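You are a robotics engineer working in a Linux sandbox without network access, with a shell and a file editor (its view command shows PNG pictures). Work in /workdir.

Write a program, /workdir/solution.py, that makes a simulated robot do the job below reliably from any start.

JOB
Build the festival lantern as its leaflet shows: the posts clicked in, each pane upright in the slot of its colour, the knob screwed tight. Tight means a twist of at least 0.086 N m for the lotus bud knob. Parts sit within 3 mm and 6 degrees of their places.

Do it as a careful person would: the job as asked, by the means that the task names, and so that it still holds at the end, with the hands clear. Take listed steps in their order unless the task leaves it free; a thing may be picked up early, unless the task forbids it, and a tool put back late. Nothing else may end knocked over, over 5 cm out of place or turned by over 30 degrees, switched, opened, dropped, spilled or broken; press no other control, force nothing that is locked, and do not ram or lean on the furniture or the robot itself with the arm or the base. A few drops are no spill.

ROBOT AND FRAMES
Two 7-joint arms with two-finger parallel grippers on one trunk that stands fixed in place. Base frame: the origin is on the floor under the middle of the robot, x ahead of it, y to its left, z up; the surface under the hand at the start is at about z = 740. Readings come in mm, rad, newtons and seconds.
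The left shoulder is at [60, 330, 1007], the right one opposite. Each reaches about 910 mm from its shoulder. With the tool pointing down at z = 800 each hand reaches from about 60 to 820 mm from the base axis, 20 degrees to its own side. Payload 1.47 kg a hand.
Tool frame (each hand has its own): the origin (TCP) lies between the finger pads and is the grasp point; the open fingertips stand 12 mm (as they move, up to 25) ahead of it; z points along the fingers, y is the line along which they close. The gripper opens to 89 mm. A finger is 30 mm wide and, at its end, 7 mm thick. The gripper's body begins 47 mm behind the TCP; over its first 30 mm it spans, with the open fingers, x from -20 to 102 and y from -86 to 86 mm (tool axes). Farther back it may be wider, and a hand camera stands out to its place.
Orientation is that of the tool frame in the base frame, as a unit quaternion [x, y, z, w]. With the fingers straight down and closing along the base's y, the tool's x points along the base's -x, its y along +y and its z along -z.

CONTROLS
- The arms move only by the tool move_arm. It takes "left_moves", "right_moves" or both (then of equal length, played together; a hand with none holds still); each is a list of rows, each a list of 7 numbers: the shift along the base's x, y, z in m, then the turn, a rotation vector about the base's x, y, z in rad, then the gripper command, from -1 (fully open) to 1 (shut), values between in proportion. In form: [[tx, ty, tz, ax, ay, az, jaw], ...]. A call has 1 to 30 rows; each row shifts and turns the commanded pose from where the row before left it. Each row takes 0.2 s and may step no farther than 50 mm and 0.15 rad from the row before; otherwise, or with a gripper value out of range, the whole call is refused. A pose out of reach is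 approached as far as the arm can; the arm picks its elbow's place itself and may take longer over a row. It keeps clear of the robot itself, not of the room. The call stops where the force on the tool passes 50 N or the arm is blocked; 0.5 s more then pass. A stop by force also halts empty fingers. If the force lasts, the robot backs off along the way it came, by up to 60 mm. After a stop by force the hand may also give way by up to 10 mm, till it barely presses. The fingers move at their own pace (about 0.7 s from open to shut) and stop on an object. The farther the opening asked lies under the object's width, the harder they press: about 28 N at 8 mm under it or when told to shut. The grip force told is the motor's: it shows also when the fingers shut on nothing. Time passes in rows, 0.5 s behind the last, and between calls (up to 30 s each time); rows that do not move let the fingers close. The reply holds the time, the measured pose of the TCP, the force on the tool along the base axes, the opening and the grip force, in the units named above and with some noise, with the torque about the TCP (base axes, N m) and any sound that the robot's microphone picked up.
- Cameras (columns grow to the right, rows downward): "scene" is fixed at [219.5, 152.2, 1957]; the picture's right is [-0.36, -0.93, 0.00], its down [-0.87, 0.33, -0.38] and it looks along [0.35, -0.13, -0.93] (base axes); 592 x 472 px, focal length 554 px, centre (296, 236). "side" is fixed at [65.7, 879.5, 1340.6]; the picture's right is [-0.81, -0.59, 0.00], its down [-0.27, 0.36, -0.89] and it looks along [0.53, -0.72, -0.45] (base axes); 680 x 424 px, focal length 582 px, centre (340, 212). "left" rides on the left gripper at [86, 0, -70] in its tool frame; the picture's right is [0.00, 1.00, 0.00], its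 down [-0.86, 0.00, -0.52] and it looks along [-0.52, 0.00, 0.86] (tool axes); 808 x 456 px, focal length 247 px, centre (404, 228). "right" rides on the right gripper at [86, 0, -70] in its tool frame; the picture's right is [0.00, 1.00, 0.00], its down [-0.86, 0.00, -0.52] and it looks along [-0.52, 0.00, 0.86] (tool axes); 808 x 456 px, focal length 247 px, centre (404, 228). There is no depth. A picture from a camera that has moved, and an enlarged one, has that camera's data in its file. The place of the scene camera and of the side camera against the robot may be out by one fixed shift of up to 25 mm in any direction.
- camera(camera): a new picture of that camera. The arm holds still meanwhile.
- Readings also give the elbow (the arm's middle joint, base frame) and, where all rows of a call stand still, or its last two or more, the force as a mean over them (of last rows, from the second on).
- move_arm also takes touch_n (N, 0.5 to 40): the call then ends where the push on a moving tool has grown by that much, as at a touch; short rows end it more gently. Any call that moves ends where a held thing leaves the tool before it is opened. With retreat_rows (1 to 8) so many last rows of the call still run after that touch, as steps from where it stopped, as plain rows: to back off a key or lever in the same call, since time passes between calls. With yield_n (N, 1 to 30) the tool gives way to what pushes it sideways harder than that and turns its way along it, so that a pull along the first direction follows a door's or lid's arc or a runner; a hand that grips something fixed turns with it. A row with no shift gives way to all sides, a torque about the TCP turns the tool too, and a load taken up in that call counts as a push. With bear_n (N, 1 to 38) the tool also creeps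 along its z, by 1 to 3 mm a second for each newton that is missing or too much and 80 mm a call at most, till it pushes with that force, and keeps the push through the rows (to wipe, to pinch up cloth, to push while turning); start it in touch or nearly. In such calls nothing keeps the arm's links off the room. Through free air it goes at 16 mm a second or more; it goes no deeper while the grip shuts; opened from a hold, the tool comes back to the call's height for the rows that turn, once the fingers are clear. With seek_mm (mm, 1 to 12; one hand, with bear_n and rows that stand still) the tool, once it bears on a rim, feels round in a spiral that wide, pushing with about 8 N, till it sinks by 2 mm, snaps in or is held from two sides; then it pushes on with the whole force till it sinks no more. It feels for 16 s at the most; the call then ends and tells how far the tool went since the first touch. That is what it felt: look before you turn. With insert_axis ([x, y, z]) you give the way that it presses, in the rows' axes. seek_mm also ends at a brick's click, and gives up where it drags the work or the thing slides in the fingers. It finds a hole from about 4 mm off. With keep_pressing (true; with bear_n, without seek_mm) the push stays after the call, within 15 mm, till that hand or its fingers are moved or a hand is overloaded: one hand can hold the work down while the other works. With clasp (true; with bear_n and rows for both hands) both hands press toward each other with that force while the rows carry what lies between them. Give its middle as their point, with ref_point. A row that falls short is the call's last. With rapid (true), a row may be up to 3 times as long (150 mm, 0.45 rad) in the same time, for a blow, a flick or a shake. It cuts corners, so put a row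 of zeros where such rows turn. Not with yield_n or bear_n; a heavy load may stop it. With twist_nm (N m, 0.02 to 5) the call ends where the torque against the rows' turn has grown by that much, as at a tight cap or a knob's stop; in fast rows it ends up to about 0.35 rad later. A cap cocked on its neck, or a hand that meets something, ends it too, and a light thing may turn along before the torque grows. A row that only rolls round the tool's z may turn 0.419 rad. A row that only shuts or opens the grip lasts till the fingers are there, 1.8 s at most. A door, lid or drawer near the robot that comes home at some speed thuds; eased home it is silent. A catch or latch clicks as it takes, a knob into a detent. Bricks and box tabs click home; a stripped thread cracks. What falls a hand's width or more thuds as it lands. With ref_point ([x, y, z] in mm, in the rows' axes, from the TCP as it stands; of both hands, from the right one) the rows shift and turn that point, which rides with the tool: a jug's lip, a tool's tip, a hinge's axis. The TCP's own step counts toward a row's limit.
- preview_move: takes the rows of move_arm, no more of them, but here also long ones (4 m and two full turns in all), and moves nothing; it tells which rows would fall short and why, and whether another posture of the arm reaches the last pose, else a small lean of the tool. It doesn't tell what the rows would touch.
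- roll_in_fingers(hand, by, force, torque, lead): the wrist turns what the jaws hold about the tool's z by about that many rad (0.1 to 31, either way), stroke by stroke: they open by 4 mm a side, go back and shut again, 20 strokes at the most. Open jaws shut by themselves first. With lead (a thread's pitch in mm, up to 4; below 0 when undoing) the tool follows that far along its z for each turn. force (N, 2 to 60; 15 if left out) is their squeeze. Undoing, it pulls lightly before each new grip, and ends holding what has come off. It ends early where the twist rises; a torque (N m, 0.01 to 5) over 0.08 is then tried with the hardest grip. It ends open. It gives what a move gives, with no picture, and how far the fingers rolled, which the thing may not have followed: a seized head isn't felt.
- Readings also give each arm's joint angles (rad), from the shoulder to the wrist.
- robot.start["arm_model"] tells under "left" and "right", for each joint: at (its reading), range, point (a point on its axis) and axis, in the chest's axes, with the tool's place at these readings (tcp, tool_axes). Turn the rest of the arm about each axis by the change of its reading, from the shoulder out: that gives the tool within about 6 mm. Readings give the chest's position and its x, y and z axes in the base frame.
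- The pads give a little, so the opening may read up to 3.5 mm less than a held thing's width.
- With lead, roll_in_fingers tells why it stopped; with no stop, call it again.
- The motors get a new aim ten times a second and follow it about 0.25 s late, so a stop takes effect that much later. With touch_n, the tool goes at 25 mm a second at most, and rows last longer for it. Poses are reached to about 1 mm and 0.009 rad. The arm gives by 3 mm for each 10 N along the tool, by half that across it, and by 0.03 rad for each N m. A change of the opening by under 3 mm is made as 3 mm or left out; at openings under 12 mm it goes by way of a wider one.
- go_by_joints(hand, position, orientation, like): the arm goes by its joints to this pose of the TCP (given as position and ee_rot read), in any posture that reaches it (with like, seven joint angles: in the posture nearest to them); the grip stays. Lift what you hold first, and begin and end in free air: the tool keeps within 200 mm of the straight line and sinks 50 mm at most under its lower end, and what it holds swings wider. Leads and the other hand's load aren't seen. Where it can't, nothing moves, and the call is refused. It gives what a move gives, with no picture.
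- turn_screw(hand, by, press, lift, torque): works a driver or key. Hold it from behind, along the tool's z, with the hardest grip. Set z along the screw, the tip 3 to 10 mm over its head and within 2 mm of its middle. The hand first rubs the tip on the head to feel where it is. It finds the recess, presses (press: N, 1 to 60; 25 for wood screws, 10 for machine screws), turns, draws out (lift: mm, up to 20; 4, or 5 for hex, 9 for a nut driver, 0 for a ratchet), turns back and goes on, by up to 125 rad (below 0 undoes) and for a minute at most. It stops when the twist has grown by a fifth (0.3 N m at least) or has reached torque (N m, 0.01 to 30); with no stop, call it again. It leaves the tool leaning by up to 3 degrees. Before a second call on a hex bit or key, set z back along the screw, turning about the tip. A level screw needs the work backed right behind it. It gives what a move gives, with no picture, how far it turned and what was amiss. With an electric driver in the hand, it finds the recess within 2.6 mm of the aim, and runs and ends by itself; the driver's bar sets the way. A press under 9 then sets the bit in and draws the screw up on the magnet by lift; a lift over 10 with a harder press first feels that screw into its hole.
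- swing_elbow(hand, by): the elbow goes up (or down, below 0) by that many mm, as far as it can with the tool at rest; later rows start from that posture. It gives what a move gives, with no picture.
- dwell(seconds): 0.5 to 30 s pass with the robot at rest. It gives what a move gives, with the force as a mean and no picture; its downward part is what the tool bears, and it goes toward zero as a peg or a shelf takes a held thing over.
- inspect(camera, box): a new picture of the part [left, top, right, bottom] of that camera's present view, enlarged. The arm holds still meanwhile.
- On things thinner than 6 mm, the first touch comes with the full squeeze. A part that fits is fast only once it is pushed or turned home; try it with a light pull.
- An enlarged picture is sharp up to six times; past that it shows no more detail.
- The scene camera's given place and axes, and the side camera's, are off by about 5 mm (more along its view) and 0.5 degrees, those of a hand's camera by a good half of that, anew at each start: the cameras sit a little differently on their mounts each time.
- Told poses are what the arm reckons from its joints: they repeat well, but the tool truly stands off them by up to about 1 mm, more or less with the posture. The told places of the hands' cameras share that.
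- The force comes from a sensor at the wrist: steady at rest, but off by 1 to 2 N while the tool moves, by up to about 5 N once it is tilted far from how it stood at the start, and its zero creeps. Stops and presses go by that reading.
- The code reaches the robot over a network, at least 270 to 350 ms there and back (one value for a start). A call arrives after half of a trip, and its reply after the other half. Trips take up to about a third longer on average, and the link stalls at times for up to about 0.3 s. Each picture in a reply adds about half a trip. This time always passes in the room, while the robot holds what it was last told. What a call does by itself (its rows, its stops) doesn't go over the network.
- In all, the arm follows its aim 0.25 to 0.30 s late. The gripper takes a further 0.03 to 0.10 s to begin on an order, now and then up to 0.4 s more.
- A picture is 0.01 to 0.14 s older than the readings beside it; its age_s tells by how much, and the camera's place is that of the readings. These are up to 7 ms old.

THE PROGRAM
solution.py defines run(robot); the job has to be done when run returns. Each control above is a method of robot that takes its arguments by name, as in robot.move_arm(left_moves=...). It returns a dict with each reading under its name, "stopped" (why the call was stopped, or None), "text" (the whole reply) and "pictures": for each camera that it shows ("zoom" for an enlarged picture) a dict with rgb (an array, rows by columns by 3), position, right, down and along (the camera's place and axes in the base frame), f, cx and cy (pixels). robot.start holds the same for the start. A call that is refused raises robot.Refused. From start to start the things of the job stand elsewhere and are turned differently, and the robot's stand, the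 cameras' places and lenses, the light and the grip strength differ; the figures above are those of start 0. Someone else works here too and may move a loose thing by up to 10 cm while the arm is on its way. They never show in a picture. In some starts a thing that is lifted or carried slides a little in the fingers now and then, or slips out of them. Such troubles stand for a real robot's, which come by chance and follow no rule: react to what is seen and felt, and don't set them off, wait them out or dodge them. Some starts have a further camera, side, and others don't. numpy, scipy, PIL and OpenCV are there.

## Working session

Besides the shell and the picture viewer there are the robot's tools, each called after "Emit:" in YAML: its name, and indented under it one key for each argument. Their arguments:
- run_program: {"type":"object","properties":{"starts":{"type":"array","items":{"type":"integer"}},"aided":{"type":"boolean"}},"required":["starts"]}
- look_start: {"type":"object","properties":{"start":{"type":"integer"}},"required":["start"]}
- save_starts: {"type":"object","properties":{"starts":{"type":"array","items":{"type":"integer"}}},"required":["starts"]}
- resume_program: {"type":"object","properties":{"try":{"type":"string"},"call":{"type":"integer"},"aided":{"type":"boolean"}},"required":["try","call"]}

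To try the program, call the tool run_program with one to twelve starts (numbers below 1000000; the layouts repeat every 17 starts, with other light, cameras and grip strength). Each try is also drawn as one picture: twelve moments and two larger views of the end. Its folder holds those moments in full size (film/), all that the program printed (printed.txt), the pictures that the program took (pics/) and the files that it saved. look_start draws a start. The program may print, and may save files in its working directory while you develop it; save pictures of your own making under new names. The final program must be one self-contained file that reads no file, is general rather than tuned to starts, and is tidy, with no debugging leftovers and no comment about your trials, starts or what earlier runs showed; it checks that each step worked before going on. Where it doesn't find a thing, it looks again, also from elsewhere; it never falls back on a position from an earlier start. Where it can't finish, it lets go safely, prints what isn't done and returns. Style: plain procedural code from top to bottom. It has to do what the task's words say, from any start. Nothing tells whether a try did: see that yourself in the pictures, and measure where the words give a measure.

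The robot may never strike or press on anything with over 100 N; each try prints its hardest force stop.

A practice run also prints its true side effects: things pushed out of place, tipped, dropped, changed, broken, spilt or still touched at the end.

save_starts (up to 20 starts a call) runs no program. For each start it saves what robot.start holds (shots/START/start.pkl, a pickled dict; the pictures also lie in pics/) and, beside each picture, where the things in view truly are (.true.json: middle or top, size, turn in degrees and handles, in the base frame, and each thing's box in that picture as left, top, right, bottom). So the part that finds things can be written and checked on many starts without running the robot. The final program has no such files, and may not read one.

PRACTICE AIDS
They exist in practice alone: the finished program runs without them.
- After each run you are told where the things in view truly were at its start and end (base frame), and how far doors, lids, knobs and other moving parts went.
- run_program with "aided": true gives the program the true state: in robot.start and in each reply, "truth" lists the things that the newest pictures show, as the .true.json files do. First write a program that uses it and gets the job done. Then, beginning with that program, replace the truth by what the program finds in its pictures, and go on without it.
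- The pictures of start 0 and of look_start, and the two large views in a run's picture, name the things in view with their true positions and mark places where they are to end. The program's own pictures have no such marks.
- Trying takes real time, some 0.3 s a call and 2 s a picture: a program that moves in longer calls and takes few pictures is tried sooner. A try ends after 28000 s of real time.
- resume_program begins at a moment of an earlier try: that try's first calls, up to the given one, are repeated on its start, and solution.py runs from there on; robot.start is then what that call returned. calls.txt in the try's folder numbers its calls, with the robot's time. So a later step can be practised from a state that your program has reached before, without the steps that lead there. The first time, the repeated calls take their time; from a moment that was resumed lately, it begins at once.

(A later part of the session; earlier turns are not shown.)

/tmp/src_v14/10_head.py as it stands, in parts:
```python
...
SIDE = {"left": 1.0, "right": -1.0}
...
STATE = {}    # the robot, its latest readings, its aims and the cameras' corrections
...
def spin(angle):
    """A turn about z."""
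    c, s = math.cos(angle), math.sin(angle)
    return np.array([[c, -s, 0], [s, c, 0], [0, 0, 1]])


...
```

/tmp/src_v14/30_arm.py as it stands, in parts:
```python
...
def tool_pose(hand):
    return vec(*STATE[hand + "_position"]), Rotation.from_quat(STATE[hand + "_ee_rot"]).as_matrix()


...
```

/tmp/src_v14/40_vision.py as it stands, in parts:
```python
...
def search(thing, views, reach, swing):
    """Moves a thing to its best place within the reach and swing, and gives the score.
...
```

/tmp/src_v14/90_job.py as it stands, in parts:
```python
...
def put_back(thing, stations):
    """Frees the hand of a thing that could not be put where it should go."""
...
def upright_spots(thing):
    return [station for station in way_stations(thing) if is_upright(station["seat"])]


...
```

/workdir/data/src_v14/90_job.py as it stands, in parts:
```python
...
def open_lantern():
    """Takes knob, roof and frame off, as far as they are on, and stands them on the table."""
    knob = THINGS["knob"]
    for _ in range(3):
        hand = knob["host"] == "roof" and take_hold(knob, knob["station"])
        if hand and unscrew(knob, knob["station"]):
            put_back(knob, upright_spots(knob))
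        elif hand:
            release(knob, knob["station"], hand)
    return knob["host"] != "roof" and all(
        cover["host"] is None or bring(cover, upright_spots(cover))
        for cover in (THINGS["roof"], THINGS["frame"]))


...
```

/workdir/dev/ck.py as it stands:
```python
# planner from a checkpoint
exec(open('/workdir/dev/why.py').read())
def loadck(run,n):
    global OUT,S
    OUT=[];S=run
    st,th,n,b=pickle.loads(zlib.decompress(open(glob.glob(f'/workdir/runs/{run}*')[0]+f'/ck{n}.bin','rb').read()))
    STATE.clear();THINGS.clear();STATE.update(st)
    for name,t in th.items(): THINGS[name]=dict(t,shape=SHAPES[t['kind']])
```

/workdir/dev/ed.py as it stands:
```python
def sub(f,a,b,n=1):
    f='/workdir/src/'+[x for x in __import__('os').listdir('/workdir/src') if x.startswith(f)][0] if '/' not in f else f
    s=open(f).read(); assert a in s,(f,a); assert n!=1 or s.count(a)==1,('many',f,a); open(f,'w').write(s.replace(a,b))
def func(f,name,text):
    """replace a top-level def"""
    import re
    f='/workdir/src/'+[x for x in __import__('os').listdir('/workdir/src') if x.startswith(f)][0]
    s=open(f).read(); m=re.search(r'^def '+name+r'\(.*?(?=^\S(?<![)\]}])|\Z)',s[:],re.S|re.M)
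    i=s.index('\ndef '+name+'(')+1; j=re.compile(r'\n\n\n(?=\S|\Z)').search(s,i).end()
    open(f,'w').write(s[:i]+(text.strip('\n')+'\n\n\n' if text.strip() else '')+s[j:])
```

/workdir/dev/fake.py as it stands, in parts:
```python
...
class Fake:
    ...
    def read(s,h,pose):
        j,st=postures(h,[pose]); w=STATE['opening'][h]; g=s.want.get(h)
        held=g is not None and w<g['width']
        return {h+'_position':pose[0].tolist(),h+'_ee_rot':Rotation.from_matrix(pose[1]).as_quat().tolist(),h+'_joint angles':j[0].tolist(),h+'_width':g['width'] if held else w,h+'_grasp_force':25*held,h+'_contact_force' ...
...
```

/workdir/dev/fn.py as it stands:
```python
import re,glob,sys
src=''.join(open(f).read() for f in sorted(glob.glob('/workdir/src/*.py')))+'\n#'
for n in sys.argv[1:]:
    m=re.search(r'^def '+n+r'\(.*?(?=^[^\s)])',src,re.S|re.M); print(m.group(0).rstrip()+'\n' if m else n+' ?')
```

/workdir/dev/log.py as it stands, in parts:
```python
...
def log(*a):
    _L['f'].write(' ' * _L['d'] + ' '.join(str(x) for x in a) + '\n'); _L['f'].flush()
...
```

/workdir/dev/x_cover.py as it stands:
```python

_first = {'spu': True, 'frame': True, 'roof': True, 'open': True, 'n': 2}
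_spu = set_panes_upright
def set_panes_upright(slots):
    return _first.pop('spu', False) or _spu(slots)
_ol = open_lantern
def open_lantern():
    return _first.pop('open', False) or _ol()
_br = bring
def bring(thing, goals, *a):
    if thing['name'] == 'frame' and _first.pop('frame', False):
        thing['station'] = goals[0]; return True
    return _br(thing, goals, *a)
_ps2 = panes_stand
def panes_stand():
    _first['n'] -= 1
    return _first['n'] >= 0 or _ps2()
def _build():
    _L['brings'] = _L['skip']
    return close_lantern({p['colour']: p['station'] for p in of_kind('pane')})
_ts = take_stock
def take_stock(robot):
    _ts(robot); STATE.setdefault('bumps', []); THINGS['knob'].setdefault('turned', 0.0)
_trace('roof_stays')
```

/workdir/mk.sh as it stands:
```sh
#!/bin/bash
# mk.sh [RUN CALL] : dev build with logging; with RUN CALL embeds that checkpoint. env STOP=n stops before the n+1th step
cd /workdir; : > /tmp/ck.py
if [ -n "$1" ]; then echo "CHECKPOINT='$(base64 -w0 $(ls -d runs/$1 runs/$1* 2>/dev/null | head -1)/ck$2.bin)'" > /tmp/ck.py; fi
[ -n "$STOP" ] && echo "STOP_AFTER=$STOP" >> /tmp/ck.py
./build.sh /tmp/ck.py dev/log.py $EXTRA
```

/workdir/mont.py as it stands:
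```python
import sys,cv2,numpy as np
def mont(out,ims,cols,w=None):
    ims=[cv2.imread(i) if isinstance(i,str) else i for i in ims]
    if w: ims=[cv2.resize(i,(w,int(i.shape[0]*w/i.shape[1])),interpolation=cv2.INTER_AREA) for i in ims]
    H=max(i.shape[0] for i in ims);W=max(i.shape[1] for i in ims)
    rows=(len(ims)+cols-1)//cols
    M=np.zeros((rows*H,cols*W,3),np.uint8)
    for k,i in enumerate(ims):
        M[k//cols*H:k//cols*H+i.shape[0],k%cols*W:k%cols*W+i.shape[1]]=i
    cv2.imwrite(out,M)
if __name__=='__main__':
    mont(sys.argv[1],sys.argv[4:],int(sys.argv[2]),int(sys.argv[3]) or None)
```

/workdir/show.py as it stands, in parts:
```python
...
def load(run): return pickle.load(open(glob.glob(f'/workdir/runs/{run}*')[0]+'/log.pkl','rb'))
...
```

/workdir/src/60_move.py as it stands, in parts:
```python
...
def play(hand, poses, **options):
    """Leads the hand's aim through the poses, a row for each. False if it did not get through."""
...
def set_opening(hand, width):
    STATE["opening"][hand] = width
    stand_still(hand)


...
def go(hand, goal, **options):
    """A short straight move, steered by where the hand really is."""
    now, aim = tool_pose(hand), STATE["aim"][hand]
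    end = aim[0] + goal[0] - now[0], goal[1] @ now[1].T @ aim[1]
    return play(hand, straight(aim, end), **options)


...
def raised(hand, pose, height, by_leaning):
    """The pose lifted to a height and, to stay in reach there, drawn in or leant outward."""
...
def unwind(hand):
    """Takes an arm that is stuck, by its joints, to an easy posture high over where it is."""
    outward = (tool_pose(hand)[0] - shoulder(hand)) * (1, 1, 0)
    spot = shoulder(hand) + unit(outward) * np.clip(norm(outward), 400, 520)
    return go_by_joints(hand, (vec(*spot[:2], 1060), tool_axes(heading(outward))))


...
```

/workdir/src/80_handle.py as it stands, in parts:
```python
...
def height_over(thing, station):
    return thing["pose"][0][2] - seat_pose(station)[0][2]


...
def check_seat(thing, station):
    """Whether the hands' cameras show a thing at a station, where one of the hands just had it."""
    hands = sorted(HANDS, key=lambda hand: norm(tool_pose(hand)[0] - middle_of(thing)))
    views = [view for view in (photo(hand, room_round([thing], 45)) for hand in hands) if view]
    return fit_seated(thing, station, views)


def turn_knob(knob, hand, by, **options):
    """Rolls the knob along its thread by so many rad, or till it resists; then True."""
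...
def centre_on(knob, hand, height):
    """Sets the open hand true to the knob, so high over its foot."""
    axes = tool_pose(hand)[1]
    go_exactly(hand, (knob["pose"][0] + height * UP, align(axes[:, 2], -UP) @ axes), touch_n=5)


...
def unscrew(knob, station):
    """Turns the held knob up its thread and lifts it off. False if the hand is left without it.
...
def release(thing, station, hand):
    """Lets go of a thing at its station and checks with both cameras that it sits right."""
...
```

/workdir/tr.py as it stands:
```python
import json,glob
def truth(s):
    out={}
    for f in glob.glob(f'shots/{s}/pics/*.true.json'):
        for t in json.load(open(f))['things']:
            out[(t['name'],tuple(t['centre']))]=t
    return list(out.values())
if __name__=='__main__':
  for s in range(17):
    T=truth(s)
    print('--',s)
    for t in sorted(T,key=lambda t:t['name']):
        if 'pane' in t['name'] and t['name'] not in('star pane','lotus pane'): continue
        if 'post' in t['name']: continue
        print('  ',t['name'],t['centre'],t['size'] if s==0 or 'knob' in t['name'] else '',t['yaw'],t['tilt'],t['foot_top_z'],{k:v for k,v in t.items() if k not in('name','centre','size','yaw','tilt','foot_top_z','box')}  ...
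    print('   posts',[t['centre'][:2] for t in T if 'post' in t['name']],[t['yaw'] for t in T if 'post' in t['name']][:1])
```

Emit:
resume_program:
  try: "031_start3"
  call: 1110

```text
start 3: the program ran to its end; ended at 4001 s after 558 calls; force stops 1, the hardest at 57 N; side effects: none; picture: runs/043_start3/film.png
truly, at the start (base frame, mm): lantern base middle [620.0, -61.0, 756.0], turned 8.0 degrees; lantern lamp middle [856.0, -230.0, 790.0], turned 134.0 degrees; shadow drum middle [877.0, -326.0, 768.0], turned -79.0 degrees; carp pane middle [627.0, -233.0, 805.0], turned -93.0 degrees; star pane middle [731.0, -238.0, 805.0], turned -93.0 degrees; lotus pane middle [557.0, -230.0, 805.0], turned -93.0 degrees; moon pane middle [662.0, -234.0, 805.0], turned -93.0 degrees; hare pane middle [592.0, -231.0, 805.0], turned -93.0 degrees; drum pane middle [697.0, -236.0, 805.0], turned -93.0 degrees; top frame middle [646.0, 317.0, 772.0], turned -65.0 degrees; lantern roof middle [633.0, -424.0, 762.0], turned -14.0 degrees; lantern post middle [566.0, 158.0, 813.0], turned -91.0 degrees; lantern post middle [606.0, 157.0, 813.0], turned -91.0 degrees; lantern post middle [646.0, 156.0, 813.0], turned -91.0 degrees; lantern post middle [565.0, 118.0, 813.0], turned -91.0 degrees; lantern post middle [605.0, 117.0, 813.0], turned -91.0 degrees
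truly, at the end (base frame, mm): lantern base middle [486.0, -42.0, 756.0], turned 9.0 degrees; lantern lamp middle [486.0, -42.0, 808.0], turned 114.0 degrees; shadow drum middle [486.0, -42.0, 822.0], turned -70.0 degrees; carp pane middle [497.0, -111.0, 817.0], turned -171.0 degrees; star pane middle [551.0, -68.0, 817.0], turned -111.0 degrees; lotus pane middle [539.0, 2.0, 817.0], turned -51.0 degrees; moon pane middle [476.0, 26.0, 817.0], turned -171.0 degrees; hare pane middle [422.0, -16.0, 817.0], turned -111.0 degrees; drum pane middle [432.0, -85.0, 817.0], turned 129.0 degrees; top frame middle [486.0, -42.0, 914.0], turned -110.0 degrees; lantern roof middle [487.0, -42.0, 914.0], turned -111.0 degrees; lantern post middle [537.0, -105.0, 826.0], turned -92.0 degrees; lantern post middle [458.0, -117.0, 826.0], turned 135.0 degrees; lantern post middle [407.0, -55.0, 826.0], turned -83.0 degrees; lantern post middle [565.0, -30.0, 826.0], turned -40.0 degrees; lantern post middle [515.0, 32.0, 826.0], turned -112.0 degrees
panes_stand FAILED #1207-1226 59s; leans [6.7, 0.0, 0.0, 0.0, 0.0, 0.0]
leans [0.0, 0.0, 0.0, 0.0, 0.0, 0.0]
leans [0.0, 0.0, 0.0, 0.0, 0.0, 0.0]
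 knob ok #1538-1644 312s; leans [0.0, 0.0, 0.0, 0.0, 0.0, 0.0]
The lantern is built.
cpu 167s calls 1664 time 4001
```

```bash
cd /workdir; grep -n "passed its limit" runs/043_start3/log.txt | cut -c1-60; n=$(grep -n "passed its limit" runs/043_start3/log.txt | head -1 | cut -d: -f1); sed -n "$((n-32)),$((n+14))p" runs/043_start3/log.txt | grep -v "fit .* base" | sed 's/stopped in row \([0-9]*\)[^:]*: \(.\{40\}\).*/STOP\1 \2/; s/  */ /g' | cut -c1-175; grep "roll_in" runs/043_start3/log.txt | sed 's/ T \[[^]]*\]//; s/  */ /g; s/.force.: 15, //' | cut -c1-200
```

```text
420:     #1252 t3002 go_by_joints r0  [468.2 -39.1 971.1] F 
 < unwind False 
 < travel False 
 < put False 
 > put knob @None 0.00
 > travel right [ 494.5 -539.7 804. ]
 #1247 t2990 r17 [ 523.6 -132.5 976.2] F [ 1.7 0.5 -0.9] T [-60 250 0] w 25.5 27.9 right hand out of reach, approached as far as the arm can: row 1 (row 1: joint 7 at its end 
 #1248 t2992 r19 [ 523.6 -132.5 976.2] F [ 1.7 0.4 -0.8] T [-40 250 0] w 25.5 27.5 right hand out of reach, approached as far as the arm can: row 1 (row 1: joint 7 at its end 
 > unwind right
 REFUSED go_by_joints it found no way there; nothing moved
 < unwind False 
 < travel False 
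 < put False 
 > put knob @None 0.00
 > travel right [533.9 358.3 783.7]
 #1249 t2994 r19 [ 523.6 -132.5 976.2] F [ 1.6 0.4 -0.7] T [-40 250 0] w 25.5 27.5 right hand out of reach, approached as far as the arm can: row 1 (row 1: joint 7 at its end 
 > unwind right
 REFUSED go_by_joints it found no way there; nothing moved
 < unwind False 
 < travel False 
 < put False 
 > put knob @None 0.00
 > travel right [532.9 301.9 783.7]
 #1250 t2997 r19 [ 523.6 -132.5 976.2] F [ 1.7 0.5 -0.6] T [-50 260 0] w 25.5 28.1 right hand out of reach, approached as far as the arm can: row 1 (row 1: joint 7 at its end 
 > unwind right
 REFUSED go_by_joints it found no way there; nothing moved
 < unwind False 
 < travel False 
 < put False 
 > put knob @None 0.00
 > travel right [511.3 490.5 783.7]
 #1251 t3000 r19 [ 523.6 -132.5 976.2] F [ 1.6 0.5 -0.7] T [-60 240 0] w 25.5 27.7 right hand out of reach, approached as far as the arm can: row 1 (row 1: joint 7 at its end 
 > unwind right
 #1252 t3002 go_by_joints r0 [468.2 -39.1 971.1] F [ 1.5 -4.3 2.2] T [-80 390 -50] w 26.0 17.8 stopped (right hand): the force on the tool passed its limit at 57 N (the readin
 < unwind False 
 < travel False 
 < put False 
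 > lay_down knob
 > travel right [ 539.4 -404.9 794.4]
 #1253 t3005 r30 [ 509.3 -113.9 995.5] F [ 1.7 0.3 -0.6] T [-20 240 0] w 26.0 27.4 right hand out of reach, approached as far as the arm can: row 7 (row 7: joint 7 at its end 
 #1254 t3006 r19 [ 509.5 -115. 995.3] F [ 1.8 0.2 -0.7] T [-20 260 10] w 26.0 27.1 right hand out of reach, approached as far as the arm can: row 1 (row 1: joint 7 at its end 
 > unwind right
 #1255 t3012 go_by_joints r0 [ 510. -115.2 1060.1] F [ 1.8 0.2 -0.5] T [-10 270 -10] w 25.5 27.1 stops so far: 1, the hardest at 57 N
 < unwind True 
 #1256 t3016 r18 [ 419. -700.1 1039.5] F [ 1.9 0.2 -0.7] T [ 0 270 0] w 25.5 27.6 stops so far: 1, the hardest at 57 N
 #1257 t3018 go_by_joints r0 [ 420.7 -699.2 1040.2] F [ 1.6 0.4 -0.7] T [-40 240 10] w 25.5 27.0 stops so far: 1, the hardest at 57 N
 #1258 t3022 r16 [ 539. -405.7 793.7] F [ 1.6 0.3 -0.7] T [-30 230 0] w 25.5 26.8 stops so far: 1, the hardest at 57 N
 < travel True 
 #1184 t2551 roll_in_fingers r0 {'by': 0.8, 'torque': 0.13, 'lead': 1.0} [488.2 -45.3 971.4] F [ 1.9 0.3 -0.9] w 38.5 0.1 fingers rolled: 0.803 | strokes: 1
 #1189 t2619 roll_in_fingers r0 {'by': 20, 'torque': 0.13, 'lead': 1.0} [486.6 -45.6 967.4] F [ 1.8 0.4 -0.8] w 38.5 0.1 fingers rolled: 17.628 | strokes: 7
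 #1194 t2686 roll_in_fingers r0 {'by': 20, 'torque': 0.13, 'lead': 1.0} [485.4 -47.6 965.2] F [ 1.9 0.6 -1. ] w 38.5 0.0 fingers rolled: 15.708 | strokes: 6
 #1200 t2724 roll_in_fingers r0 {'by': 20, 'torque': 0.13, 'lead': 1.0} [486.2 -47.2 964.9] F [ 1.9 0.4 -0.8] w 38.5 0.0 the twist at the wrist rose to the torque asked for fingers rolled: 3.56 | stro
 #1232 t2877 roll_in_fingers r0 {'by': -20, 'torque': 1} [485.5 -46.4 969. ] F [ 1.6 0.4 -1.1] w 39.2 0.0 fingers rolled: -19.024 | strokes: 7
 #1237 t2943 roll_in_fingers r0 {'by': -14.675000000000004, 'torque': 1} [485.5 -47.3 969.6] F [ 1.8 0.3 -0.8] w 38.5 0.0 fingers rolled: -14.678 | strokes: 6
 #1242 t2979 roll_in_fingers r0 {'by': -10, 'torque': 1, 'lead': -1} [486.8 -48.3 974.5] F [ 1.6 0.5 -0.9] w 25.5 27.7 it has come off its thread and is still held fingers rolled: -7.156 | strokes: 3 
 #1620 t3761 roll_in_fingers r0 {'by': 0.8, 'torque': 0.13, 'lead': 1.0} [485.7 -42. 970.7] F [ 1.6 0.1 -0.8] w 38.5 0.0 stops so far: 1, the hardest at 57 N | fingers rolled: 0.803 | strokes: 1
 #1625 t3828 roll_in_fingers r0 {'by': 20, 'torque': 0.13, 'lead': 1.0} [486. -42.9 968.4] F [ 1.4 0.6 -0.7] w 38.5 0.0 stops so far: 1, the hardest at 57 N | fingers rolled: 17.628 | strokes: 7
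 #1630 t3893 roll_in_fingers r0 {'by': 20, 'torque': 0.13, 'lead': 1.0} [487.5 -43. 966.8] F [ 1.4 0.4 -0.9] w 38.5 0.0 stops so far: 1, the hardest at 57 N | fingers rolled: 15.708 | strokes: 6
 #1637 t3932 roll_in_fingers r0 {'by': 20, 'torque': 0.13, 'lead': 1.0} [487.4 -42.4 966.3] F [ 1.5 0.1 -0.8] w 38.5 0.1 the twist at the wrist rose to the torque asked for stops so far: 1, the hardes
```

```bash
cd /workdir && sed -n '/#1242 t/,/#1247 t/p' runs/043_start3/log.txt | grep "#" | sed 's/ T \[[^]]*\]//; s/  */ /g' | cut -c1-330; python3 dev/fn.py split_axes tool_axes postures; python3 - <<'E'
import pickle,glob
s=pickle.load(open(sorted(glob.glob('shots/*/start.pkl'))[0],'rb'))
for h in ('left','right'):
    m=s['arm_model'][h]; js=m['joints'] if 'joints' in m else m
    print(h,[j['range'] for j in js] if isinstance(js,list) else m.keys())
E
grep -c "joint 7 at its end" runs/029*/log.txt runs/038*/log.txt | tr '\n' ' '; grep -h "> unwind" runs/029*/log.txt runs/038*/log.txt | wc -l
```

```text
 #1242 t2979 roll_in_fingers r0 {'by': -10, 'force': 15, 'torque': 1, 'lead': -1} [486.8 -48.3 974.5] F [ 1.6 0.5 -0.9] w 25.5 27.7 it has come off its thread and is still held fingers rolled: -7.156 | strokes: 3 | stopped: it has come off its thread and is still held
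 #1244 t2982 r1 {'touch_n': 6} [486.4 -48.5 999.2] F [ 1.8 0.5 -0.3] w 25.5 27.8 
 #1245 t2987 r27 [ 525. -132.6 977.2] F [ 1.5 0.6 -0.7] w 25.5 27.8 right hand out of reach, approached as far as the arm can: row 7 (row 7: joint 7 at its end (1 is at the shoulder); short by 4.0 mm and 0.017 rad)
 #1246 t2988 r19 [ 523.4 -132.3 976.2] F [ 1.5 0.4 -0.8] w 25.5 27.6 right hand out of reach, approached as far as the arm can: row 1 (row 1: joint 7 at its end (1 is at the shoulder); short by 32.0 mm and 0.07 rad)
 #1247 t2990 r17 [ 523.6 -132.5 976.2] F [ 1.7 0.5 -0.9] w 25.5 27.9 right hand out of reach, approached as far as the arm can: row 1 (row 1: joint 7 at its end (1 is at the shoulder); short by 29.0 mm and 0.087 rad)
def split_axes(hand, pose):
    """The arm's bearing, the tool's lean as seen along that bearing, and its roll."""
    bearing = heading(pose[0] - 247 * pose[1][:, 2] - shoulder(hand))
    axes = spin(-bearing) @ pose[1]
    lean = align(-UP, axes[:, 2])
    return bearing, turn_of(lean), heading(lean.T @ axes[:, 0])

def tool_axes(yaw, tilt=0.0):
    """A tool that points down and, by its tilt, toward the yaw; the camera is on that side."""
    c, s = math.cos(tilt), math.sin(tilt)
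    return spin(yaw) @ np.array([[c, 0, s], [0, -1, 0], [s, 0, -c]])

def postures(hand, poses):
    """Joint angles with the elbow up for each pose, and the strain: over 1 it is out of reach."""
    model, side = STATE["model"][hand], SIDE[hand]
    positions, axes = np.array([p[0] for p in poses]), np.array([p[1] for p in poses])
    rest = []
    for pose in poses:
        bearing, lean, roll = split_axes(hand, pose)
        rest.append([-side * bearing, 0.5, 0, 1.6, 0, max(1.1 + lean[1], 0.3), side * roll])
    joints = np.array(rest)
    for _ in range(16):
        points, directions, position, now = arm_links(hand, joints)
        error = np.c_[(positions - position) / 300, turn_of(axes @ now.transpose(0, 2, 1))]
        jacobian = np.concatenate([np.cross(directions, position[:, None] - points) / 300,
                                   directions], 2) * vec(1, 1, 0.4, 1, 1, 1, 1)[:, None]
        step = jacobian @ np.linalg.solve(jacobian.transpose(0, 2, 1) @ jacobian
                                          + 0.001 * np.eye(6), error[..., None])
        step = step[..., 0] * vec(1, 1, 0.4, 1, 1, 1, 1)
        joints += step / np.maximum(np.abs(step).max(1, keepdims=True) / 0.4, 1)
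        joints[:, 3] = np.maximum(joints[:, 3], 0.45)
    room = np.minimum(joints - model["range"][:, 0], model["range"][:, 1] - joints).min(1)
    stretch = norm(points[:, 4] - points[:, 0])
    across = norm(points[:, 4] - shoulder(other_hand(hand)))
    strain = np.max([(stretch - 546) / 100, (330 - stretch) / 100, (365 - across) / 100,
                     (0.75 - room) / 0.55], 0)
    return joints, np.maximum(strain, 0) + 2 * (norm(error) > 0.006)

left dict_keys(['at', 'range', 'point', 'axis', 'slides', 'tcp', 'tool_axes'])
right dict_keys(['at', 'range', 'point', 'axis', 'slides', 'tcp', 'tool_axes'])
runs/029_start34/log.txt:0 runs/029_start35/log.txt:0 runs/029_start36/log.txt:0 runs/029_start37/log.txt:0 runs/029_start38/log.txt:0 runs/029_start39/log.txt:0 runs/029_start40/log.txt:0 runs/029_start41/log.txt:0 runs/029_start42/log.txt:0 runs/038_start51/log.txt:0 runs/038_start55/log.txt:0 runs/038_start56/log.txt:0 runs/038_start57/log.txt:0 runs/038_start58/log.txt:0 runs/038_start59/log.txt:0 runs/038_start60/log.txt:0 runs/038_start61/log.txt:0 runs/038_start62/log.txt:0 0
```

```bash
cd /workdir && python3 - <<'E'
import pickle,glob,numpy as np
s=pickle.load(open(sorted(glob.glob('shots/*/start.pkl'))[0],'rb'))
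for h in ('left','right'):
    m=s['arm_model'][h]; print(h,m['range'][6],m['axis'][6],np.round(m['tool_axes'],2).tolist())
exec(open('dev/ed.py').read())
func('80','screw','''
def ease_wrist(hand):
    """Rolls the tool back from the end of the wrist's range, where turning the knob leaves it."""
    (position, axes), wrist = STATE["aim"][hand], STATE[hand + "_joint angles"][6]
    rolls = np.linspace(0, SIDE[hand] * (wrist - np.clip(wrist, -1.5, 1.5)), 14)
    play(hand, [(position, axes @ spin(roll)) for roll in rolls])


def screw(knob, station):
    """Turns the held knob down its thread till it is tight on the roof. After a short first
    stroke the hand lets go and sets itself true to the knob."""
    hand, home = knob["host"], False
    by, height = 0.8, tool_pose(hand)[0][2] - knob["pose"][0][2]
    for _ in range(9):
        tight = turn_knob(knob, hand, by, lead=math.copysign(1, by)) and by > 0
        set_opening(hand, knob["grip"]["opening"])
        there = check_seat(knob, station)
        home = there and tight and height_over(knob, station) < 2
        if home or not there:
            break
        by = -min(by / 2, 7) if tight else 20
        centre_on(knob, hand, height)
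    ease_wrist(hand)
    return home
''')
sub('90','''        if hand and unscrew(knob, knob["station"]):
            put_back(knob, upright_spots(knob))
        elif hand:
            release(knob, knob["station"], hand)
''','''        if not hand:
            continue
        off = unscrew(knob, knob["station"])
        ease_wrist(hand)
        if off:
            put_back(knob, upright_spots(knob))
        else:
            release(knob, knob["station"], hand)
''')
sub('60','''    """Takes an arm that is stuck, by its joints, to an easy posture high over where it is."""
''','''    """Takes an arm that is stuck, by its joints, to an easy posture high over where it is. The
    hand swings wide on that way, so it is lifted first."""
    go(hand, raised(hand, tool_pose(hand), 1060, False), touch_n=10)
''')
E
awk 'length>100' src/*.py; cat >> dev/x_cover.py <<'E'
_ew = ease_wrist
def ease_wrist(hand):
    a = STATE[hand + '_joint angles'][6]; _ew(hand); print('wrist', hand, a, '->', STATE[hand + '_joint angles'][6])
E
EXTRA=dev/x_cover.py ./mk.sh 031_start3 1110
```

```text
left [-3.05433, 3.05433] [0.0024, 0.001, 1.0] [[-1.0, -0.0, 0.0], [-0.0, 1.0, -0.0], [-0.0, -0.0, -1.0]]
right [-3.05433, 3.05433] [0.0032, 0.0, -1.0] [[-1.0, 0.0, -0.0], [0.0, 1.0, 0.0], [0.0, 0.0, -1.0]]
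```

Emit:
resume_program:
  try: "031_start3"
  call: 1110

```text
start 3: the program ran to its end; ended at 3762 s after 432 calls; force stops 0; side effects: none; picture: runs/044_start3/film.png
truly, at the start (base frame, mm): lantern base middle [620.0, -61.0, 756.0], turned 8.0 degrees; lantern lamp middle [856.0, -230.0, 790.0], turned 134.0 degrees; shadow drum middle [877.0, -326.0, 768.0], turned -79.0 degrees; carp pane middle [627.0, -233.0, 805.0], turned -93.0 degrees; star pane middle [731.0, -238.0, 805.0], turned -93.0 degrees; lotus pane middle [557.0, -230.0, 805.0], turned -93.0 degrees; moon pane middle [662.0, -234.0, 805.0], turned -93.0 degrees; hare pane middle [592.0, -231.0, 805.0], turned -93.0 degrees; drum pane middle [697.0, -236.0, 805.0], turned -93.0 degrees; top frame middle [646.0, 317.0, 772.0], turned -65.0 degrees; lantern roof middle [633.0, -424.0, 762.0], turned -14.0 degrees; lantern post middle [566.0, 158.0, 813.0], turned -91.0 degrees; lantern post middle [606.0, 157.0, 813.0], turned -91.0 degrees; lantern post middle [646.0, 156.0, 813.0], turned -91.0 degrees; lantern post middle [565.0, 118.0, 813.0], turned -91.0 degrees; lantern post middle [605.0, 117.0, 813.0], turned -91.0 degrees
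truly, at the end (base frame, mm): lantern base middle [486.0, -48.0, 756.0], turned 8.0 degrees; lantern lamp middle [487.0, -48.0, 808.0], turned 112.0 degrees; shadow drum middle [487.0, -48.0, 822.0], turned -71.0 degrees; carp pane middle [495.0, -116.0, 817.0], turned -172.0 degrees; star pane middle [550.0, -75.0, 817.0], turned -112.0 degrees; lotus pane middle [541.0, -6.0, 817.0], turned -52.0 degrees; moon pane middle [477.0, 21.0, 817.0], turned -172.0 degrees; hare pane middle [422.0, -22.0, 817.0], turned -112.0 degrees; drum pane middle [432.0, -91.0, 817.0], turned 128.0 degrees; top frame middle [486.0, -48.0, 914.0], turned 8.0 degrees; lantern roof middle [487.0, -48.0, 914.0], turned 16.0 degrees; lantern post middle [535.0, -111.0, 826.0], turned -93.0 degrees; lantern post middle [456.0, -122.0, 826.0], turned 133.0 degrees; lantern post middle [407.0, -59.0, 826.0], turned -85.0 degrees; lantern post middle [565.0, -37.0, 826.0], turned -41.0 degrees; lantern post middle [517.0, 26.0, 826.0], turned -113.0 degrees
wrist right 0.176 -> 0.176
panes_stand FAILED #1224-1242 56s; leans [6.7, 0.0, 0.0, 0.0, 0.0, 0.0]
wrist right -2.63 -> -1.511
leans [0.0, 0.0, 0.0, 0.0, 0.0, 0.0]
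leans [0.0, 0.0, 0.0, 0.0, 0.0, 0.0]
wrist right 0.051 -> 0.051
leans [0.0, 0.0, 0.0, 0.0, 0.0, 0.0]
The lantern is built.
cpu 113s calls 1542 time 3762
```

```bash
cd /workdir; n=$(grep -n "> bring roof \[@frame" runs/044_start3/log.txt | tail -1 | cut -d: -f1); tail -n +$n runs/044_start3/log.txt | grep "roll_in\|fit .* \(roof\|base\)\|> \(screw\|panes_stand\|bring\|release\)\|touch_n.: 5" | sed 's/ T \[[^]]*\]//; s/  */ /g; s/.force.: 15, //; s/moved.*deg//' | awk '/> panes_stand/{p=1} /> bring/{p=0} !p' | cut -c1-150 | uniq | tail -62
```

```text
> bring roof [@frame] None
 fit [456] scene base [484.9 -47.4 740. ] yaw 7.0 z [-0. -0.]  ev 0.59 0.61 292
 fit [457] scene roof [541.7 404.9 740. ] yaw 76.1 z [-0. -0.]  ev 0.98 0.84 400
 fit [461] left roof [541.4 406.1 740.6] yaw 76.2 z [ 0. -0.]  ev 0.93 0.82 400
 #1411 t3348 l2 {'touch_n': 5} [541.6 405.8 794.8] F [-0.1 1.5 -1. ] w 50.8 0.0 
 fit [462, 463, 464] left roof [484.2 -46.2 952.3] yaw 7.4 z [-0.3 -0.4]  ev 0.86 0.83 1200
 fit [462, 463, 464] left base [484. -47. 740.1] yaw 7.4 z [0. 0.]  ev 0.91 0.75 175
 fit [465, 466, 467] left roof [484.1 -46.1 952.7] yaw 7.4 z [-0.1 -0.6]  ev 0.81 0.83 1200
 fit [465, 466, 467] left base [485.3 -47.2 740. ] yaw 7.4 z [0.1 0.1]  ev 0.90 0.74 175
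 #1420 t3369 l1 {'touch_n': 5} [485.1 -47.7 986. ] F [ 0. 1.3 -1.4] w 34.8 27.4 
 fit [468, 469] left roof [483.9 -47. 931.4] yaw 7.5 z [ 0.1 -0.2]  ev 0.88 0.86 800
 fit [468, 469] left base [484. -47. 740.] yaw 7.4 z [ 0. -0.]  ev 0.00 0.00 0
 > release roof @frame left
 fit [470, 471] left base [484.8 -48.3 739.9] yaw 7.6 z [ 0.1 -0. ]  ev 0.75 0.74 178
 fit [470, 471] left roof [485. -46.5 891.9] yaw 7.6 z [-0.4 -0.3]  ev 0.47 0.84 800
> bring knob [@roof] screw
 fit [606] scene base [485.5 -46.6 740. ] yaw 12.3 z [-0. 0.]  ev 0.00 0.00 0
 #1467 t3475 r2 {'touch_n': 5} [ 540.9 -406. 768.1] F [ 1.3 0.4 -0.9] w 41.1 0.1 
 #1468 t3476 r1 {'touch_n': 5} [ 541.9 -405.5 769.5] F [ 1.1 0.2 -0.6] w 41.1 0.0 
 #1469 t3477 r1 {'touch_n': 5} [ 540.6 -406. 768.4] F [ 1.5 0.2 -0.6] w 41.1 0.1 
 #1470 t3478 r1 {'touch_n': 5} [ 540.9 -406.3 768.7] F [ 1.5 0.3 -0.6] w 41.1 0.1 
 fit [611, 612, 613] right base [484.5 -49.5 738.7] yaw 10.6 z [0.1 0. ]  ev 0.00 0.00 0
 fit [614, 615, 616] right base [484. -49.5 738.2] yaw 12.1 z [0.2 0.1]  ev 0.00 0.00 0
 fit [617, 618, 619] right base [485.2 -48.2 738.8] yaw 13.1 z [0.2 0.1]  ev 0.00 0.00 0
 fit [620, 621, 622] right base [484.6 -48.7 738.3] yaw 14.2 z [0.3 0.1]  ev 0.00 0.00 0
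 fit [623] right base [485.7 -48.6 739.9] yaw 15.0 z [0.1 0. ]  ev 0.00 0.00 0
 #1482 t3500 r1 {'touch_n': 5} [486.7 -46.1 982.5] F [ 1.5 0.2 -0.7] w 25.5 27.7 
 fit [624, 625] right base [485.7 -48.8 740.4] yaw 14.5 z [0.1 0.1]  ev 0.00 0.00 0
 fit [626, 627, 628] right base [485. -48.9 739.2] yaw 14.8 z [0.2 0.2]  ev 0.00 0.00 0
 fit [629, 630, 631] right base [484.5 -49.3 738.7] yaw 14.9 z [0.4 0.3]  ev 0.00 0.00 0
 > screw knob @roof
 #1496 t3520 roll_in_fingers r0 {'by': 0.8, 'torque': 0.13, 'lead': 1.0} [486.7 -46.2 970.1] F [ 1.6 0.6 -0.9] w 38.5 0.1 fingers rolled: 0.803 | stro
 fit [632, 633] right base [484.9 -49.2 740.3] yaw 14.9 z [0.4 0.3]  ev 0.00 0.00 0
 fit [634, 635] right base [485. -49.3 740.8] yaw 14.9 z [0.5 0.4]  ev 0.00 0.00 0
 fit [636, 637] right base [484.6 -49.4 740. ] yaw 14.9 z [0.5 0.5]  ev 0.00 0.00 0
 fit [638, 639] right base [484.2 -49.5 739.5] yaw 14.9 z [0.5 0.5]  ev 0.00 0.00 0
 #1500 t3524 r1 {'touch_n': 5} [487.1 -47.3 970.5] F [ 1.2 0.5 -0.9] w 41.1 0.1 
 #1501 t3589 roll_in_fingers r0 {'by': 20, 'torque': 0.13, 'lead': 1.0} [485.2 -47. 969.6] F [ 1.3 0.4 -0.6] w 38.5 0.0 fingers rolled: 17.802 | strok
 fit [640, 641] right base [484.2 -50.9 739.8] yaw 15.2 z [0.6 0.5]  ev 0.00 0.00 0
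 fit [642, 643] right base [484.2 -51.4 739.3] yaw 15.3 z [0.5 0.5]  ev 0.00 0.00 0
 fit [644, 645] right base [484.4 -51.3 739. ] yaw 15.2 z [0.4 0.5]  ev 0.00 0.00 0
 fit [646, 647] right base [484.5 -51.4 739.2] yaw 15.2 z [0.4 0.5]  ev 0.00 0.00 0
 #1505 t3593 r1 {'touch_n': 5} [485.7 -48.8 968.6] F [ 1.7 0.3 -1. ] w 41.1 0.0 
 #1506 t3654 roll_in_fingers r0 {'by': 20, 'torque': 0.13, 'lead': 1.0} [486.8 -49.2 966.7] F [ 1.5 0.6 -0.7] w 38.5 0.1 fingers rolled: 15.708 | stro
 fit [648, 649] right base [485.6 -53.4 739.9] yaw 15.0 z [0.3 0.6]  ev 0.00 0.00 0
 fit [650, 651] right base [486.2 -53.6 739.4] yaw 15.2 z [0.3 0.5]  ev 0.00 0.00 0
 fit [652, 653] right base [486. -53.7 739.6] yaw 15.2 z [0.4 0.5]  ev 0.00 0.00 0
 fit [654, 655] right base [486. -53.6 739.5] yaw 15.2 z [0.4 0.5]  ev 0.00 0.00 0
 #1510 t3659 r1 {'touch_n': 5} [487.2 -51.1 965.7] F [ 1.6 0.6 -0.7] w 41.1 0.0 
 #1511 t3660 r1 {'touch_n': 5} [487.3 -50.1 964.5] F [ 1.7 0.4 -1. ] w 41.1 0.0 
 #1512 t3693 roll_in_fingers r0 {'by': 20, 'torque': 0.13, 'lead': 1.0} [486.5 -48.2 964.6] F [ 1.6 0.4 -0.7] w 38.5 0.2 the twist at the wrist rose t
 fit [656, 657] right base [485.2 -52.3 739.4] yaw 15.6 z [0.4 0.5]  ev 0.00 0.00 0
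 fit [658, 659] right base [484.9 -51.8 739.1] yaw 16.1 z [0.4 0.5]  ev 0.00 0.00 0
 fit [660, 661] right base [485.1 -51.2 739.6] yaw 16.2 z [0.5 0.4]  ev 0.00 0.00 0
 fit [662, 663] right base [485.2 -51.1 739.7] yaw 16.1 z [0.5 0.4]  ev 0.00 0.00 0
 > release knob @roof right
 fit [664, 665] right base [484.6 -51.5 740.1] yaw 16.1 z [0.6 0.5]  ev 0.00 0.00 0
 fit [666, 667] right base [484.4 -51.7 740.2] yaw 16.1 z [0.7 0.5]  ev 0.00 0.00 0
 fit [668, 669] right base [484.2 -51.8 740. ] yaw 16.1 z [0.8 0.6]  ev 0.00 0.00 0
 fit [670, 671] right base [484.2 -51.7 740.1] yaw 16.0 z [0.8 0.5]  ev 0.00 0.00 0
```

```bash
cd /workdir
python3 - <<'E'
import re,glob
for f in sorted(glob.glob('runs/029*/log.txt')+glob.glob('runs/038*/log.txt')+glob.glob('runs/031*/log.txt')):
    L=open(f).read().split('\n'); out=[]; yaw=None; stage=None
    for l in L:
        m=re.search(r'fit .* (left|right) base .* yaw (-?[\d.]+)',l)
        if m: yaw=float(m[2])
        if '> release roof @frame' in l: out=[yaw]
        if out and ('roll_in_fingers' in l or '> release knob @roof' in l): out.append(yaw)
        if '> release knob @roof' in l and out: break
    if len(out)>1: print(f.split('/')[1][:12],[round((y-out[0]+30)%60-30,1) for y in out[1:]],end=' | ')
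E
python3 dev/fn.py seat_pose wrap pivot_of; grep -n '"roof"' src/20_shapes.py src/70_plan.py | cut -c1-160
```

```text
029_start34 [0.0, 0.0, 0.1, 0.2, 4.8] | 029_start35 [-0.3, -0.5, -0.8, -1.5, -1.2] | 029_start36 [0.4, 0.4, 0.1, -0.2, 0.1] | 029_start37 [0.3, -0.1, -0.3, 0.0, 0.5] | 029_start38 [-0.1, 0.0, -0.7, -0.6, 0.7] | 029_start39 [-0.4, -1.2, -0.8, -1.0, -0.7] | 029_start40 [-0.3, -0.1, -0.5, -0.9, -0.6] | 029_start41 [-0.6, -0.6, -0.4, -0.1, 0.2] | 029_start42 [-0.2, -0.3, 1.7, 1.6, 2.6] | 031_start10 [-0.1, 0.0, -1.2, -1.4, -0.5] | 031_start11 [-0.4, -0.5, -0.4, 0.0, 0.2] | 031_start13 [-0.3, -0.2, -0.6, -0.6, 1.3] | 031_start14 [0.4, 0.3, 0.3, 0.3, 0.8] | 031_start3 [-0.1, -0.7, -0.9, -1.1, -0.5] | 031_start5 [0.1, -0.5, -0.7, -0.4, -0.4] | 031_start8 [-0.5, -0.8, -1.1, -0.8, -0.2] | 038_start51 [-0.1, -0.3, -0.8, -0.3, 0.5] | 038_start55 [0.2, 0.3, 0.2, -0.8, -0.3] | 038_start56 [0.1, 0.0, -0.1, -0.6, 0.1] | 038_start57 [-0.3, -0.3, -0.7, -1.2, -0.7] | 038_start58 [-0.2, 0.0, -0.3, -0.1, 0.5] | 038_start59 [-0.6, -0.9, -0.6, -0.3, -0.5] | 038_start60 [0.9, 0.3, 0.5, 0.8, 1.8] | 038_start61 [0.7, 0.6, 0.7, 0.3, 1.3] | 038_start62 [0.0, 0.0, -1.0, -0.7, 0.0] | def seat_pose(station):
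    if station["host"] is None:
        return station["seat"]
    return compose(THINGS[station["host"]]["pose"], station["seat"])

def wrap(angle, period=2 * math.pi):
    return (angle + period / 2) % period - period / 2

def pivot_of(thing):
    """What a thing turns about: the finger pads, its foot in a holder, or else its middle."""
    if thing["host"] in HANDS:
        return carry(tool_pose(thing["host"]), vec(0, 0, 12))
    return thing["pose"][0] if thing["host"] else middle_of(thing)

src/20_shapes.py:138:    shape = new_shape("roof", 6)
src/70_plan.py:15:    "roof": [(36, 36, 30.5, (22, 13), 0, 0.0, (0, 15, 30, 45, 60))],
```

```bash
cd /workdir && cat dev/t26.py; ls data/stand | tr '\n' ' '; python3 dev/fn.py find_tip with_others known_things; grep -n "def panes_stand" src/*.py; n=$(grep -n "> panes_stand" runs/044_start3/log.txt | tail -1 | cut -d: -f1); tail -n +$n runs/044_start3/log.txt | grep "fit " | awk 'NR<=3 || NR%12==0' | sed 's/\[[0-9, ]*\]//; s/  */ /g' | cut -c1-130
```

```text
exec(open('/workdir/dev/off.py').read())
rng=np.random.default_rng(5)
for f in sorted(glob.glob('data/stand/*'))[int(sys.argv[1])::2]:
    out=[]
    for k in range(2):
        base,views,_=case(f); look_round=lambda *a: views; p0=base['pose']
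        for v in views: v['error']=ORIGIN
        if k: set_pose(base,(p0[0]+np.r_[rng.uniform(-4,4,2),0],spin(rng.uniform(-2,2)*DEG)@p0[1]))
        panes_stand(); out.append(''.join(str(round(lean_of(p)/DEG)) for p in of_kind('pane')))
    print(f[11:-4], *out)
031_start10_0.pkl 031_start11_0.pkl 031_start13_0.pkl 031_start14_0.pkl 031_start3_0.pkl 031_start5_0.pkl 031_start8_0.pkl 032_start3_0.pkl 032_start3_1.pkl 032_start3_2.pkl 033_start3_0.pkl 033_start3_1.pkl 033_start3_2.pkl 033_start3_3.pkl 033_start3_4.pkl 034_start1_0.pkl 034_start1_1.pkl 034_start1_2.pkl 034_start1_3.pkl 035_start3_0.pkl def find_tip(pane, views):
    """Sets a pane upright, or tipped against either rail where the views clearly show that."""
    base, shares = THINGS["base"], {}
    home, (foot, axes) = base["pose"], seat_pose(pane["station"])
    poses = {lean: (foot, turn(lean * DEG * axes[:, 0]) @ axes) for lean in (0, 6.7, -6.7)}
    for lean, pose in poses.items():
        set_pose(pane, pose)
        fit(views, [resting(base, 1.0), in_holder(pane)])
        shares[lean] = evidence([pane], views)[0]
        set_pose(base, home)
    shares[0] = max(shares[0] + 0.15, 0.73)
    set_pose(pane, poses[max(shares, key=shares.get)])

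def with_others(view, things):
    """The things and all else that may hide them."""
    return things if view.get("alone") else things + known_things(things)

def known_things(without=()):
    names = [thing["name"] for thing in without]
    return [thing for thing in THINGS.values() if not thing["lost"] and thing["name"] not in names]

src/57_fallen.py:338:def panes_stand():
 fit scene base [486.1 -48.9 740. ] yaw 16.1 z [0. 0.] moved [-0.1 -0.2 0. ] 0.1deg ev 0.55 0.61 1380
 fit scene base [485.6 -49.3 740. ] yaw 16.4 z [0.1 0. ] moved [-0.5 -0.4 0. ] 0.3deg ev 0.56 0.61 1365
 fit scene pane 1 [534.6 1.3 757.9] yaw 136.4 z [0.4 0.8] moved [ 0.4 0.2 -0.1] 1.0deg ev 0.63 0.41 606
 fit scene base [485.5 -48.9 739.5] yaw 16.3 z [0. 0.] moved [-0.6 -0.1 -0.5] 0.2deg ev 0.55 0.61 1378
 fit scene base [485.9 -48.8 740. ] yaw 16.1 z [0. 0.] moved [-0.2 0. -0. ] 0.1deg ev 0.56 0.61 1378
 fit scene base [485.8 -49. 739.9] yaw 16.2 z [0.1 0. ] moved [-0.3 -0.1 -0.1] 0.1deg ev 0.54 0.61 1389
```

```bash
cd /workdir && cat dev/off.py | head -40; grep -l "data/stand" dev/*.py; cat dev/t25.py 2>/dev/null | head -30; cat dev/cases.py | head -40
```

```text
# offline helpers
import glob,pickle,sys,time,json,os
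sys.path.insert(0,'/workdir'); os.chdir('/workdir')
exec(''.join(open(f).read() for f in sorted(glob.glob('/workdir/src/*.py'))))
from mont import mont
from tr import truth
np.set_printoptions(suppress=True,precision=2,linewidth=170)
draw_shapes()
def init(d):
    STATE.clear(); THINGS.clear(); STATE.update({k:v for k,v in d.items() if k!='pictures'})
    read_arm_model(d)
    STATE['gains']={}; STATE['mounts']={c:ORIGIN for c in d['pictures']}
    STATE['first views']={c:make_view(c,p) for c,p in d['pictures'].items()}
def overlay(view,things,k=1):
    im=np.clip(view['rgb'][:,:,::-1],0,255).astype(np.uint8).copy()
    if k!=1: im=cv2.resize(im,None,fx=k,fy=k,interpolation=cv2.INTER_CUBIC)
    if not things: return im
    P,n=edges_in_sight(view,things,3000)
    for q in (project(view,P)+.5)*k-.5: cv2.circle(im,tuple((q*8).round().astype(int).tolist()),5,(255,255,0),-1,cv2.LINE_AA,3)
    return im
class Still:
    """a robot that stands parked; zooms are cut from saved tiles"""
    def __init__(s,d):
        s.start=d; s.d=d
        for t in d['tiles']: t['rgb']=cv2.imdecode(t['rgb'],1)
    def camera(s,camera): return {'pictures':{camera:s.d['pictures'][camera]}}
    def inspect(s,camera,box):
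        p=dict(s.d['pictures'][camera]); H,W=p['rgb'].shape[:2]; k=min(W/(box[2]-box[0]),H/(box[3]-box[1]))
        z=dict(p,f=p['f']*k,cx=(p['cx']-box[0])*k,cy=(p['cy']-box[1])*k); size=(round((box[2]-box[0])*k),round((box[3]-box[1])*k)); out=np.zeros((size[1],size[0],3),np.uint8)
        for t in [p]+(s.d['tiles'] if camera=='scene' else []):
            a=z['f']/t['f']; M=np.array([[a,0,z['cx']-.5-a*(t['cx']-.5)],[0,a,z['cy']-.5-a*(t['cy']-.5)]])
            cv2.warpAffine(t['rgb'],M,size,out,cv2.INTER_LINEAR,cv2.BORDER_TRANSPARENT)
        z['rgb']=out; return {'pictures':{'zoom':z}}
import zlib
def snap(run,fid):
    """state just before fit number fid of a run -> views, free, args"""
    d=glob.glob(f'/workdir/runs/{run}*')[0]; f=open(d+'/snaps.bin','rb')
    while True:
        k,b=pickle.load(f)
        if k>fid: break
dev/t23.py
dev/t24.py
dev/t25.py
dev/t26.py
exec(open('/workdir/dev/off.py').read())
rng=np.random.default_rng(int(sys.argv[1]))
for f in sorted(glob.glob('data/stand/*'))[int(sys.argv[1])::2]:
    base,views,_=case(f); p0=base['pose']; out=[]
    for k in range(3):
        set_pose(base,p0 if k==0 else (p0[0]+np.r_[rng.uniform(-4,4,2),0],spin(rng.uniform(-2,2)*DEG)@p0[1]))
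        for v in views: v['error']=ORIGIN
        set_pose(base,at_rest(base,base['pose'])); t0=time.time()
        search(base,views,8,0.06); a=base['pose']; fit(views,[resting(base,1.5)])
        out.append(f"{a[0][0]:.1f},{a[0][1]:.1f}>{base['pose'][0][0]:.1f},{base['pose'][0][1]:.1f},{heading(base['pose'][1][:,0])/DEG:.1f} e{evidence(firm_family(base),views)[0]:.2f}")
    print(f[11:-4].ljust(14),f"{p0[0][0]:.1f},{p0[0][1]:.1f}",' | '.join(out),f'{time.time()-t0:.0f}s',flush=True)
# cuts the find_fallen calls of a run into data/fallen/*.pkl
exec(open('/workdir/dev/off.py').read())
import re
for d in sorted(glob.glob(f'runs/{sys.argv[1]}*')):
    L=open(d+'/log.txt').read().split('\n'); run=os.path.basename(d); tr=None
    for i,l in enumerate(L):
        if '> find_fallen' in l:
            name=l.split('find_fallen ')[1].strip()
            j=next((j for j in range(i,len(L)) if '< look_round' in L[j]),None)
            f=next((x for x in L[j:] if 'fit [' in x),None) if j else None
            if not f: continue
            fid=int(re.search(r'fit \[(\d+)',f).group(1))
            found=next((x for x in L[j:] if x.strip().startswith('FOUND')),'')
            try: vs,free,a=snap(run,fid)
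            except Exception as e: print(run,name,'no snap',e); continue
            for v in vs: v['rgb']=cv2.imencode('.png',(v['rgb']/STATE['gains'].get(v['camera'],1)).round().clip(0,255).astype(np.uint8))[1]
            th={n:{k:v for k,v in t.items() if k!='shape'} for n,t in THINGS.items()}
            pickle.dump((dict(STATE),th,vs,name,found),open(f"data/fallen/{run}_{fid}.pkl",'wb')); print(run,fid,name,len(vs))
```

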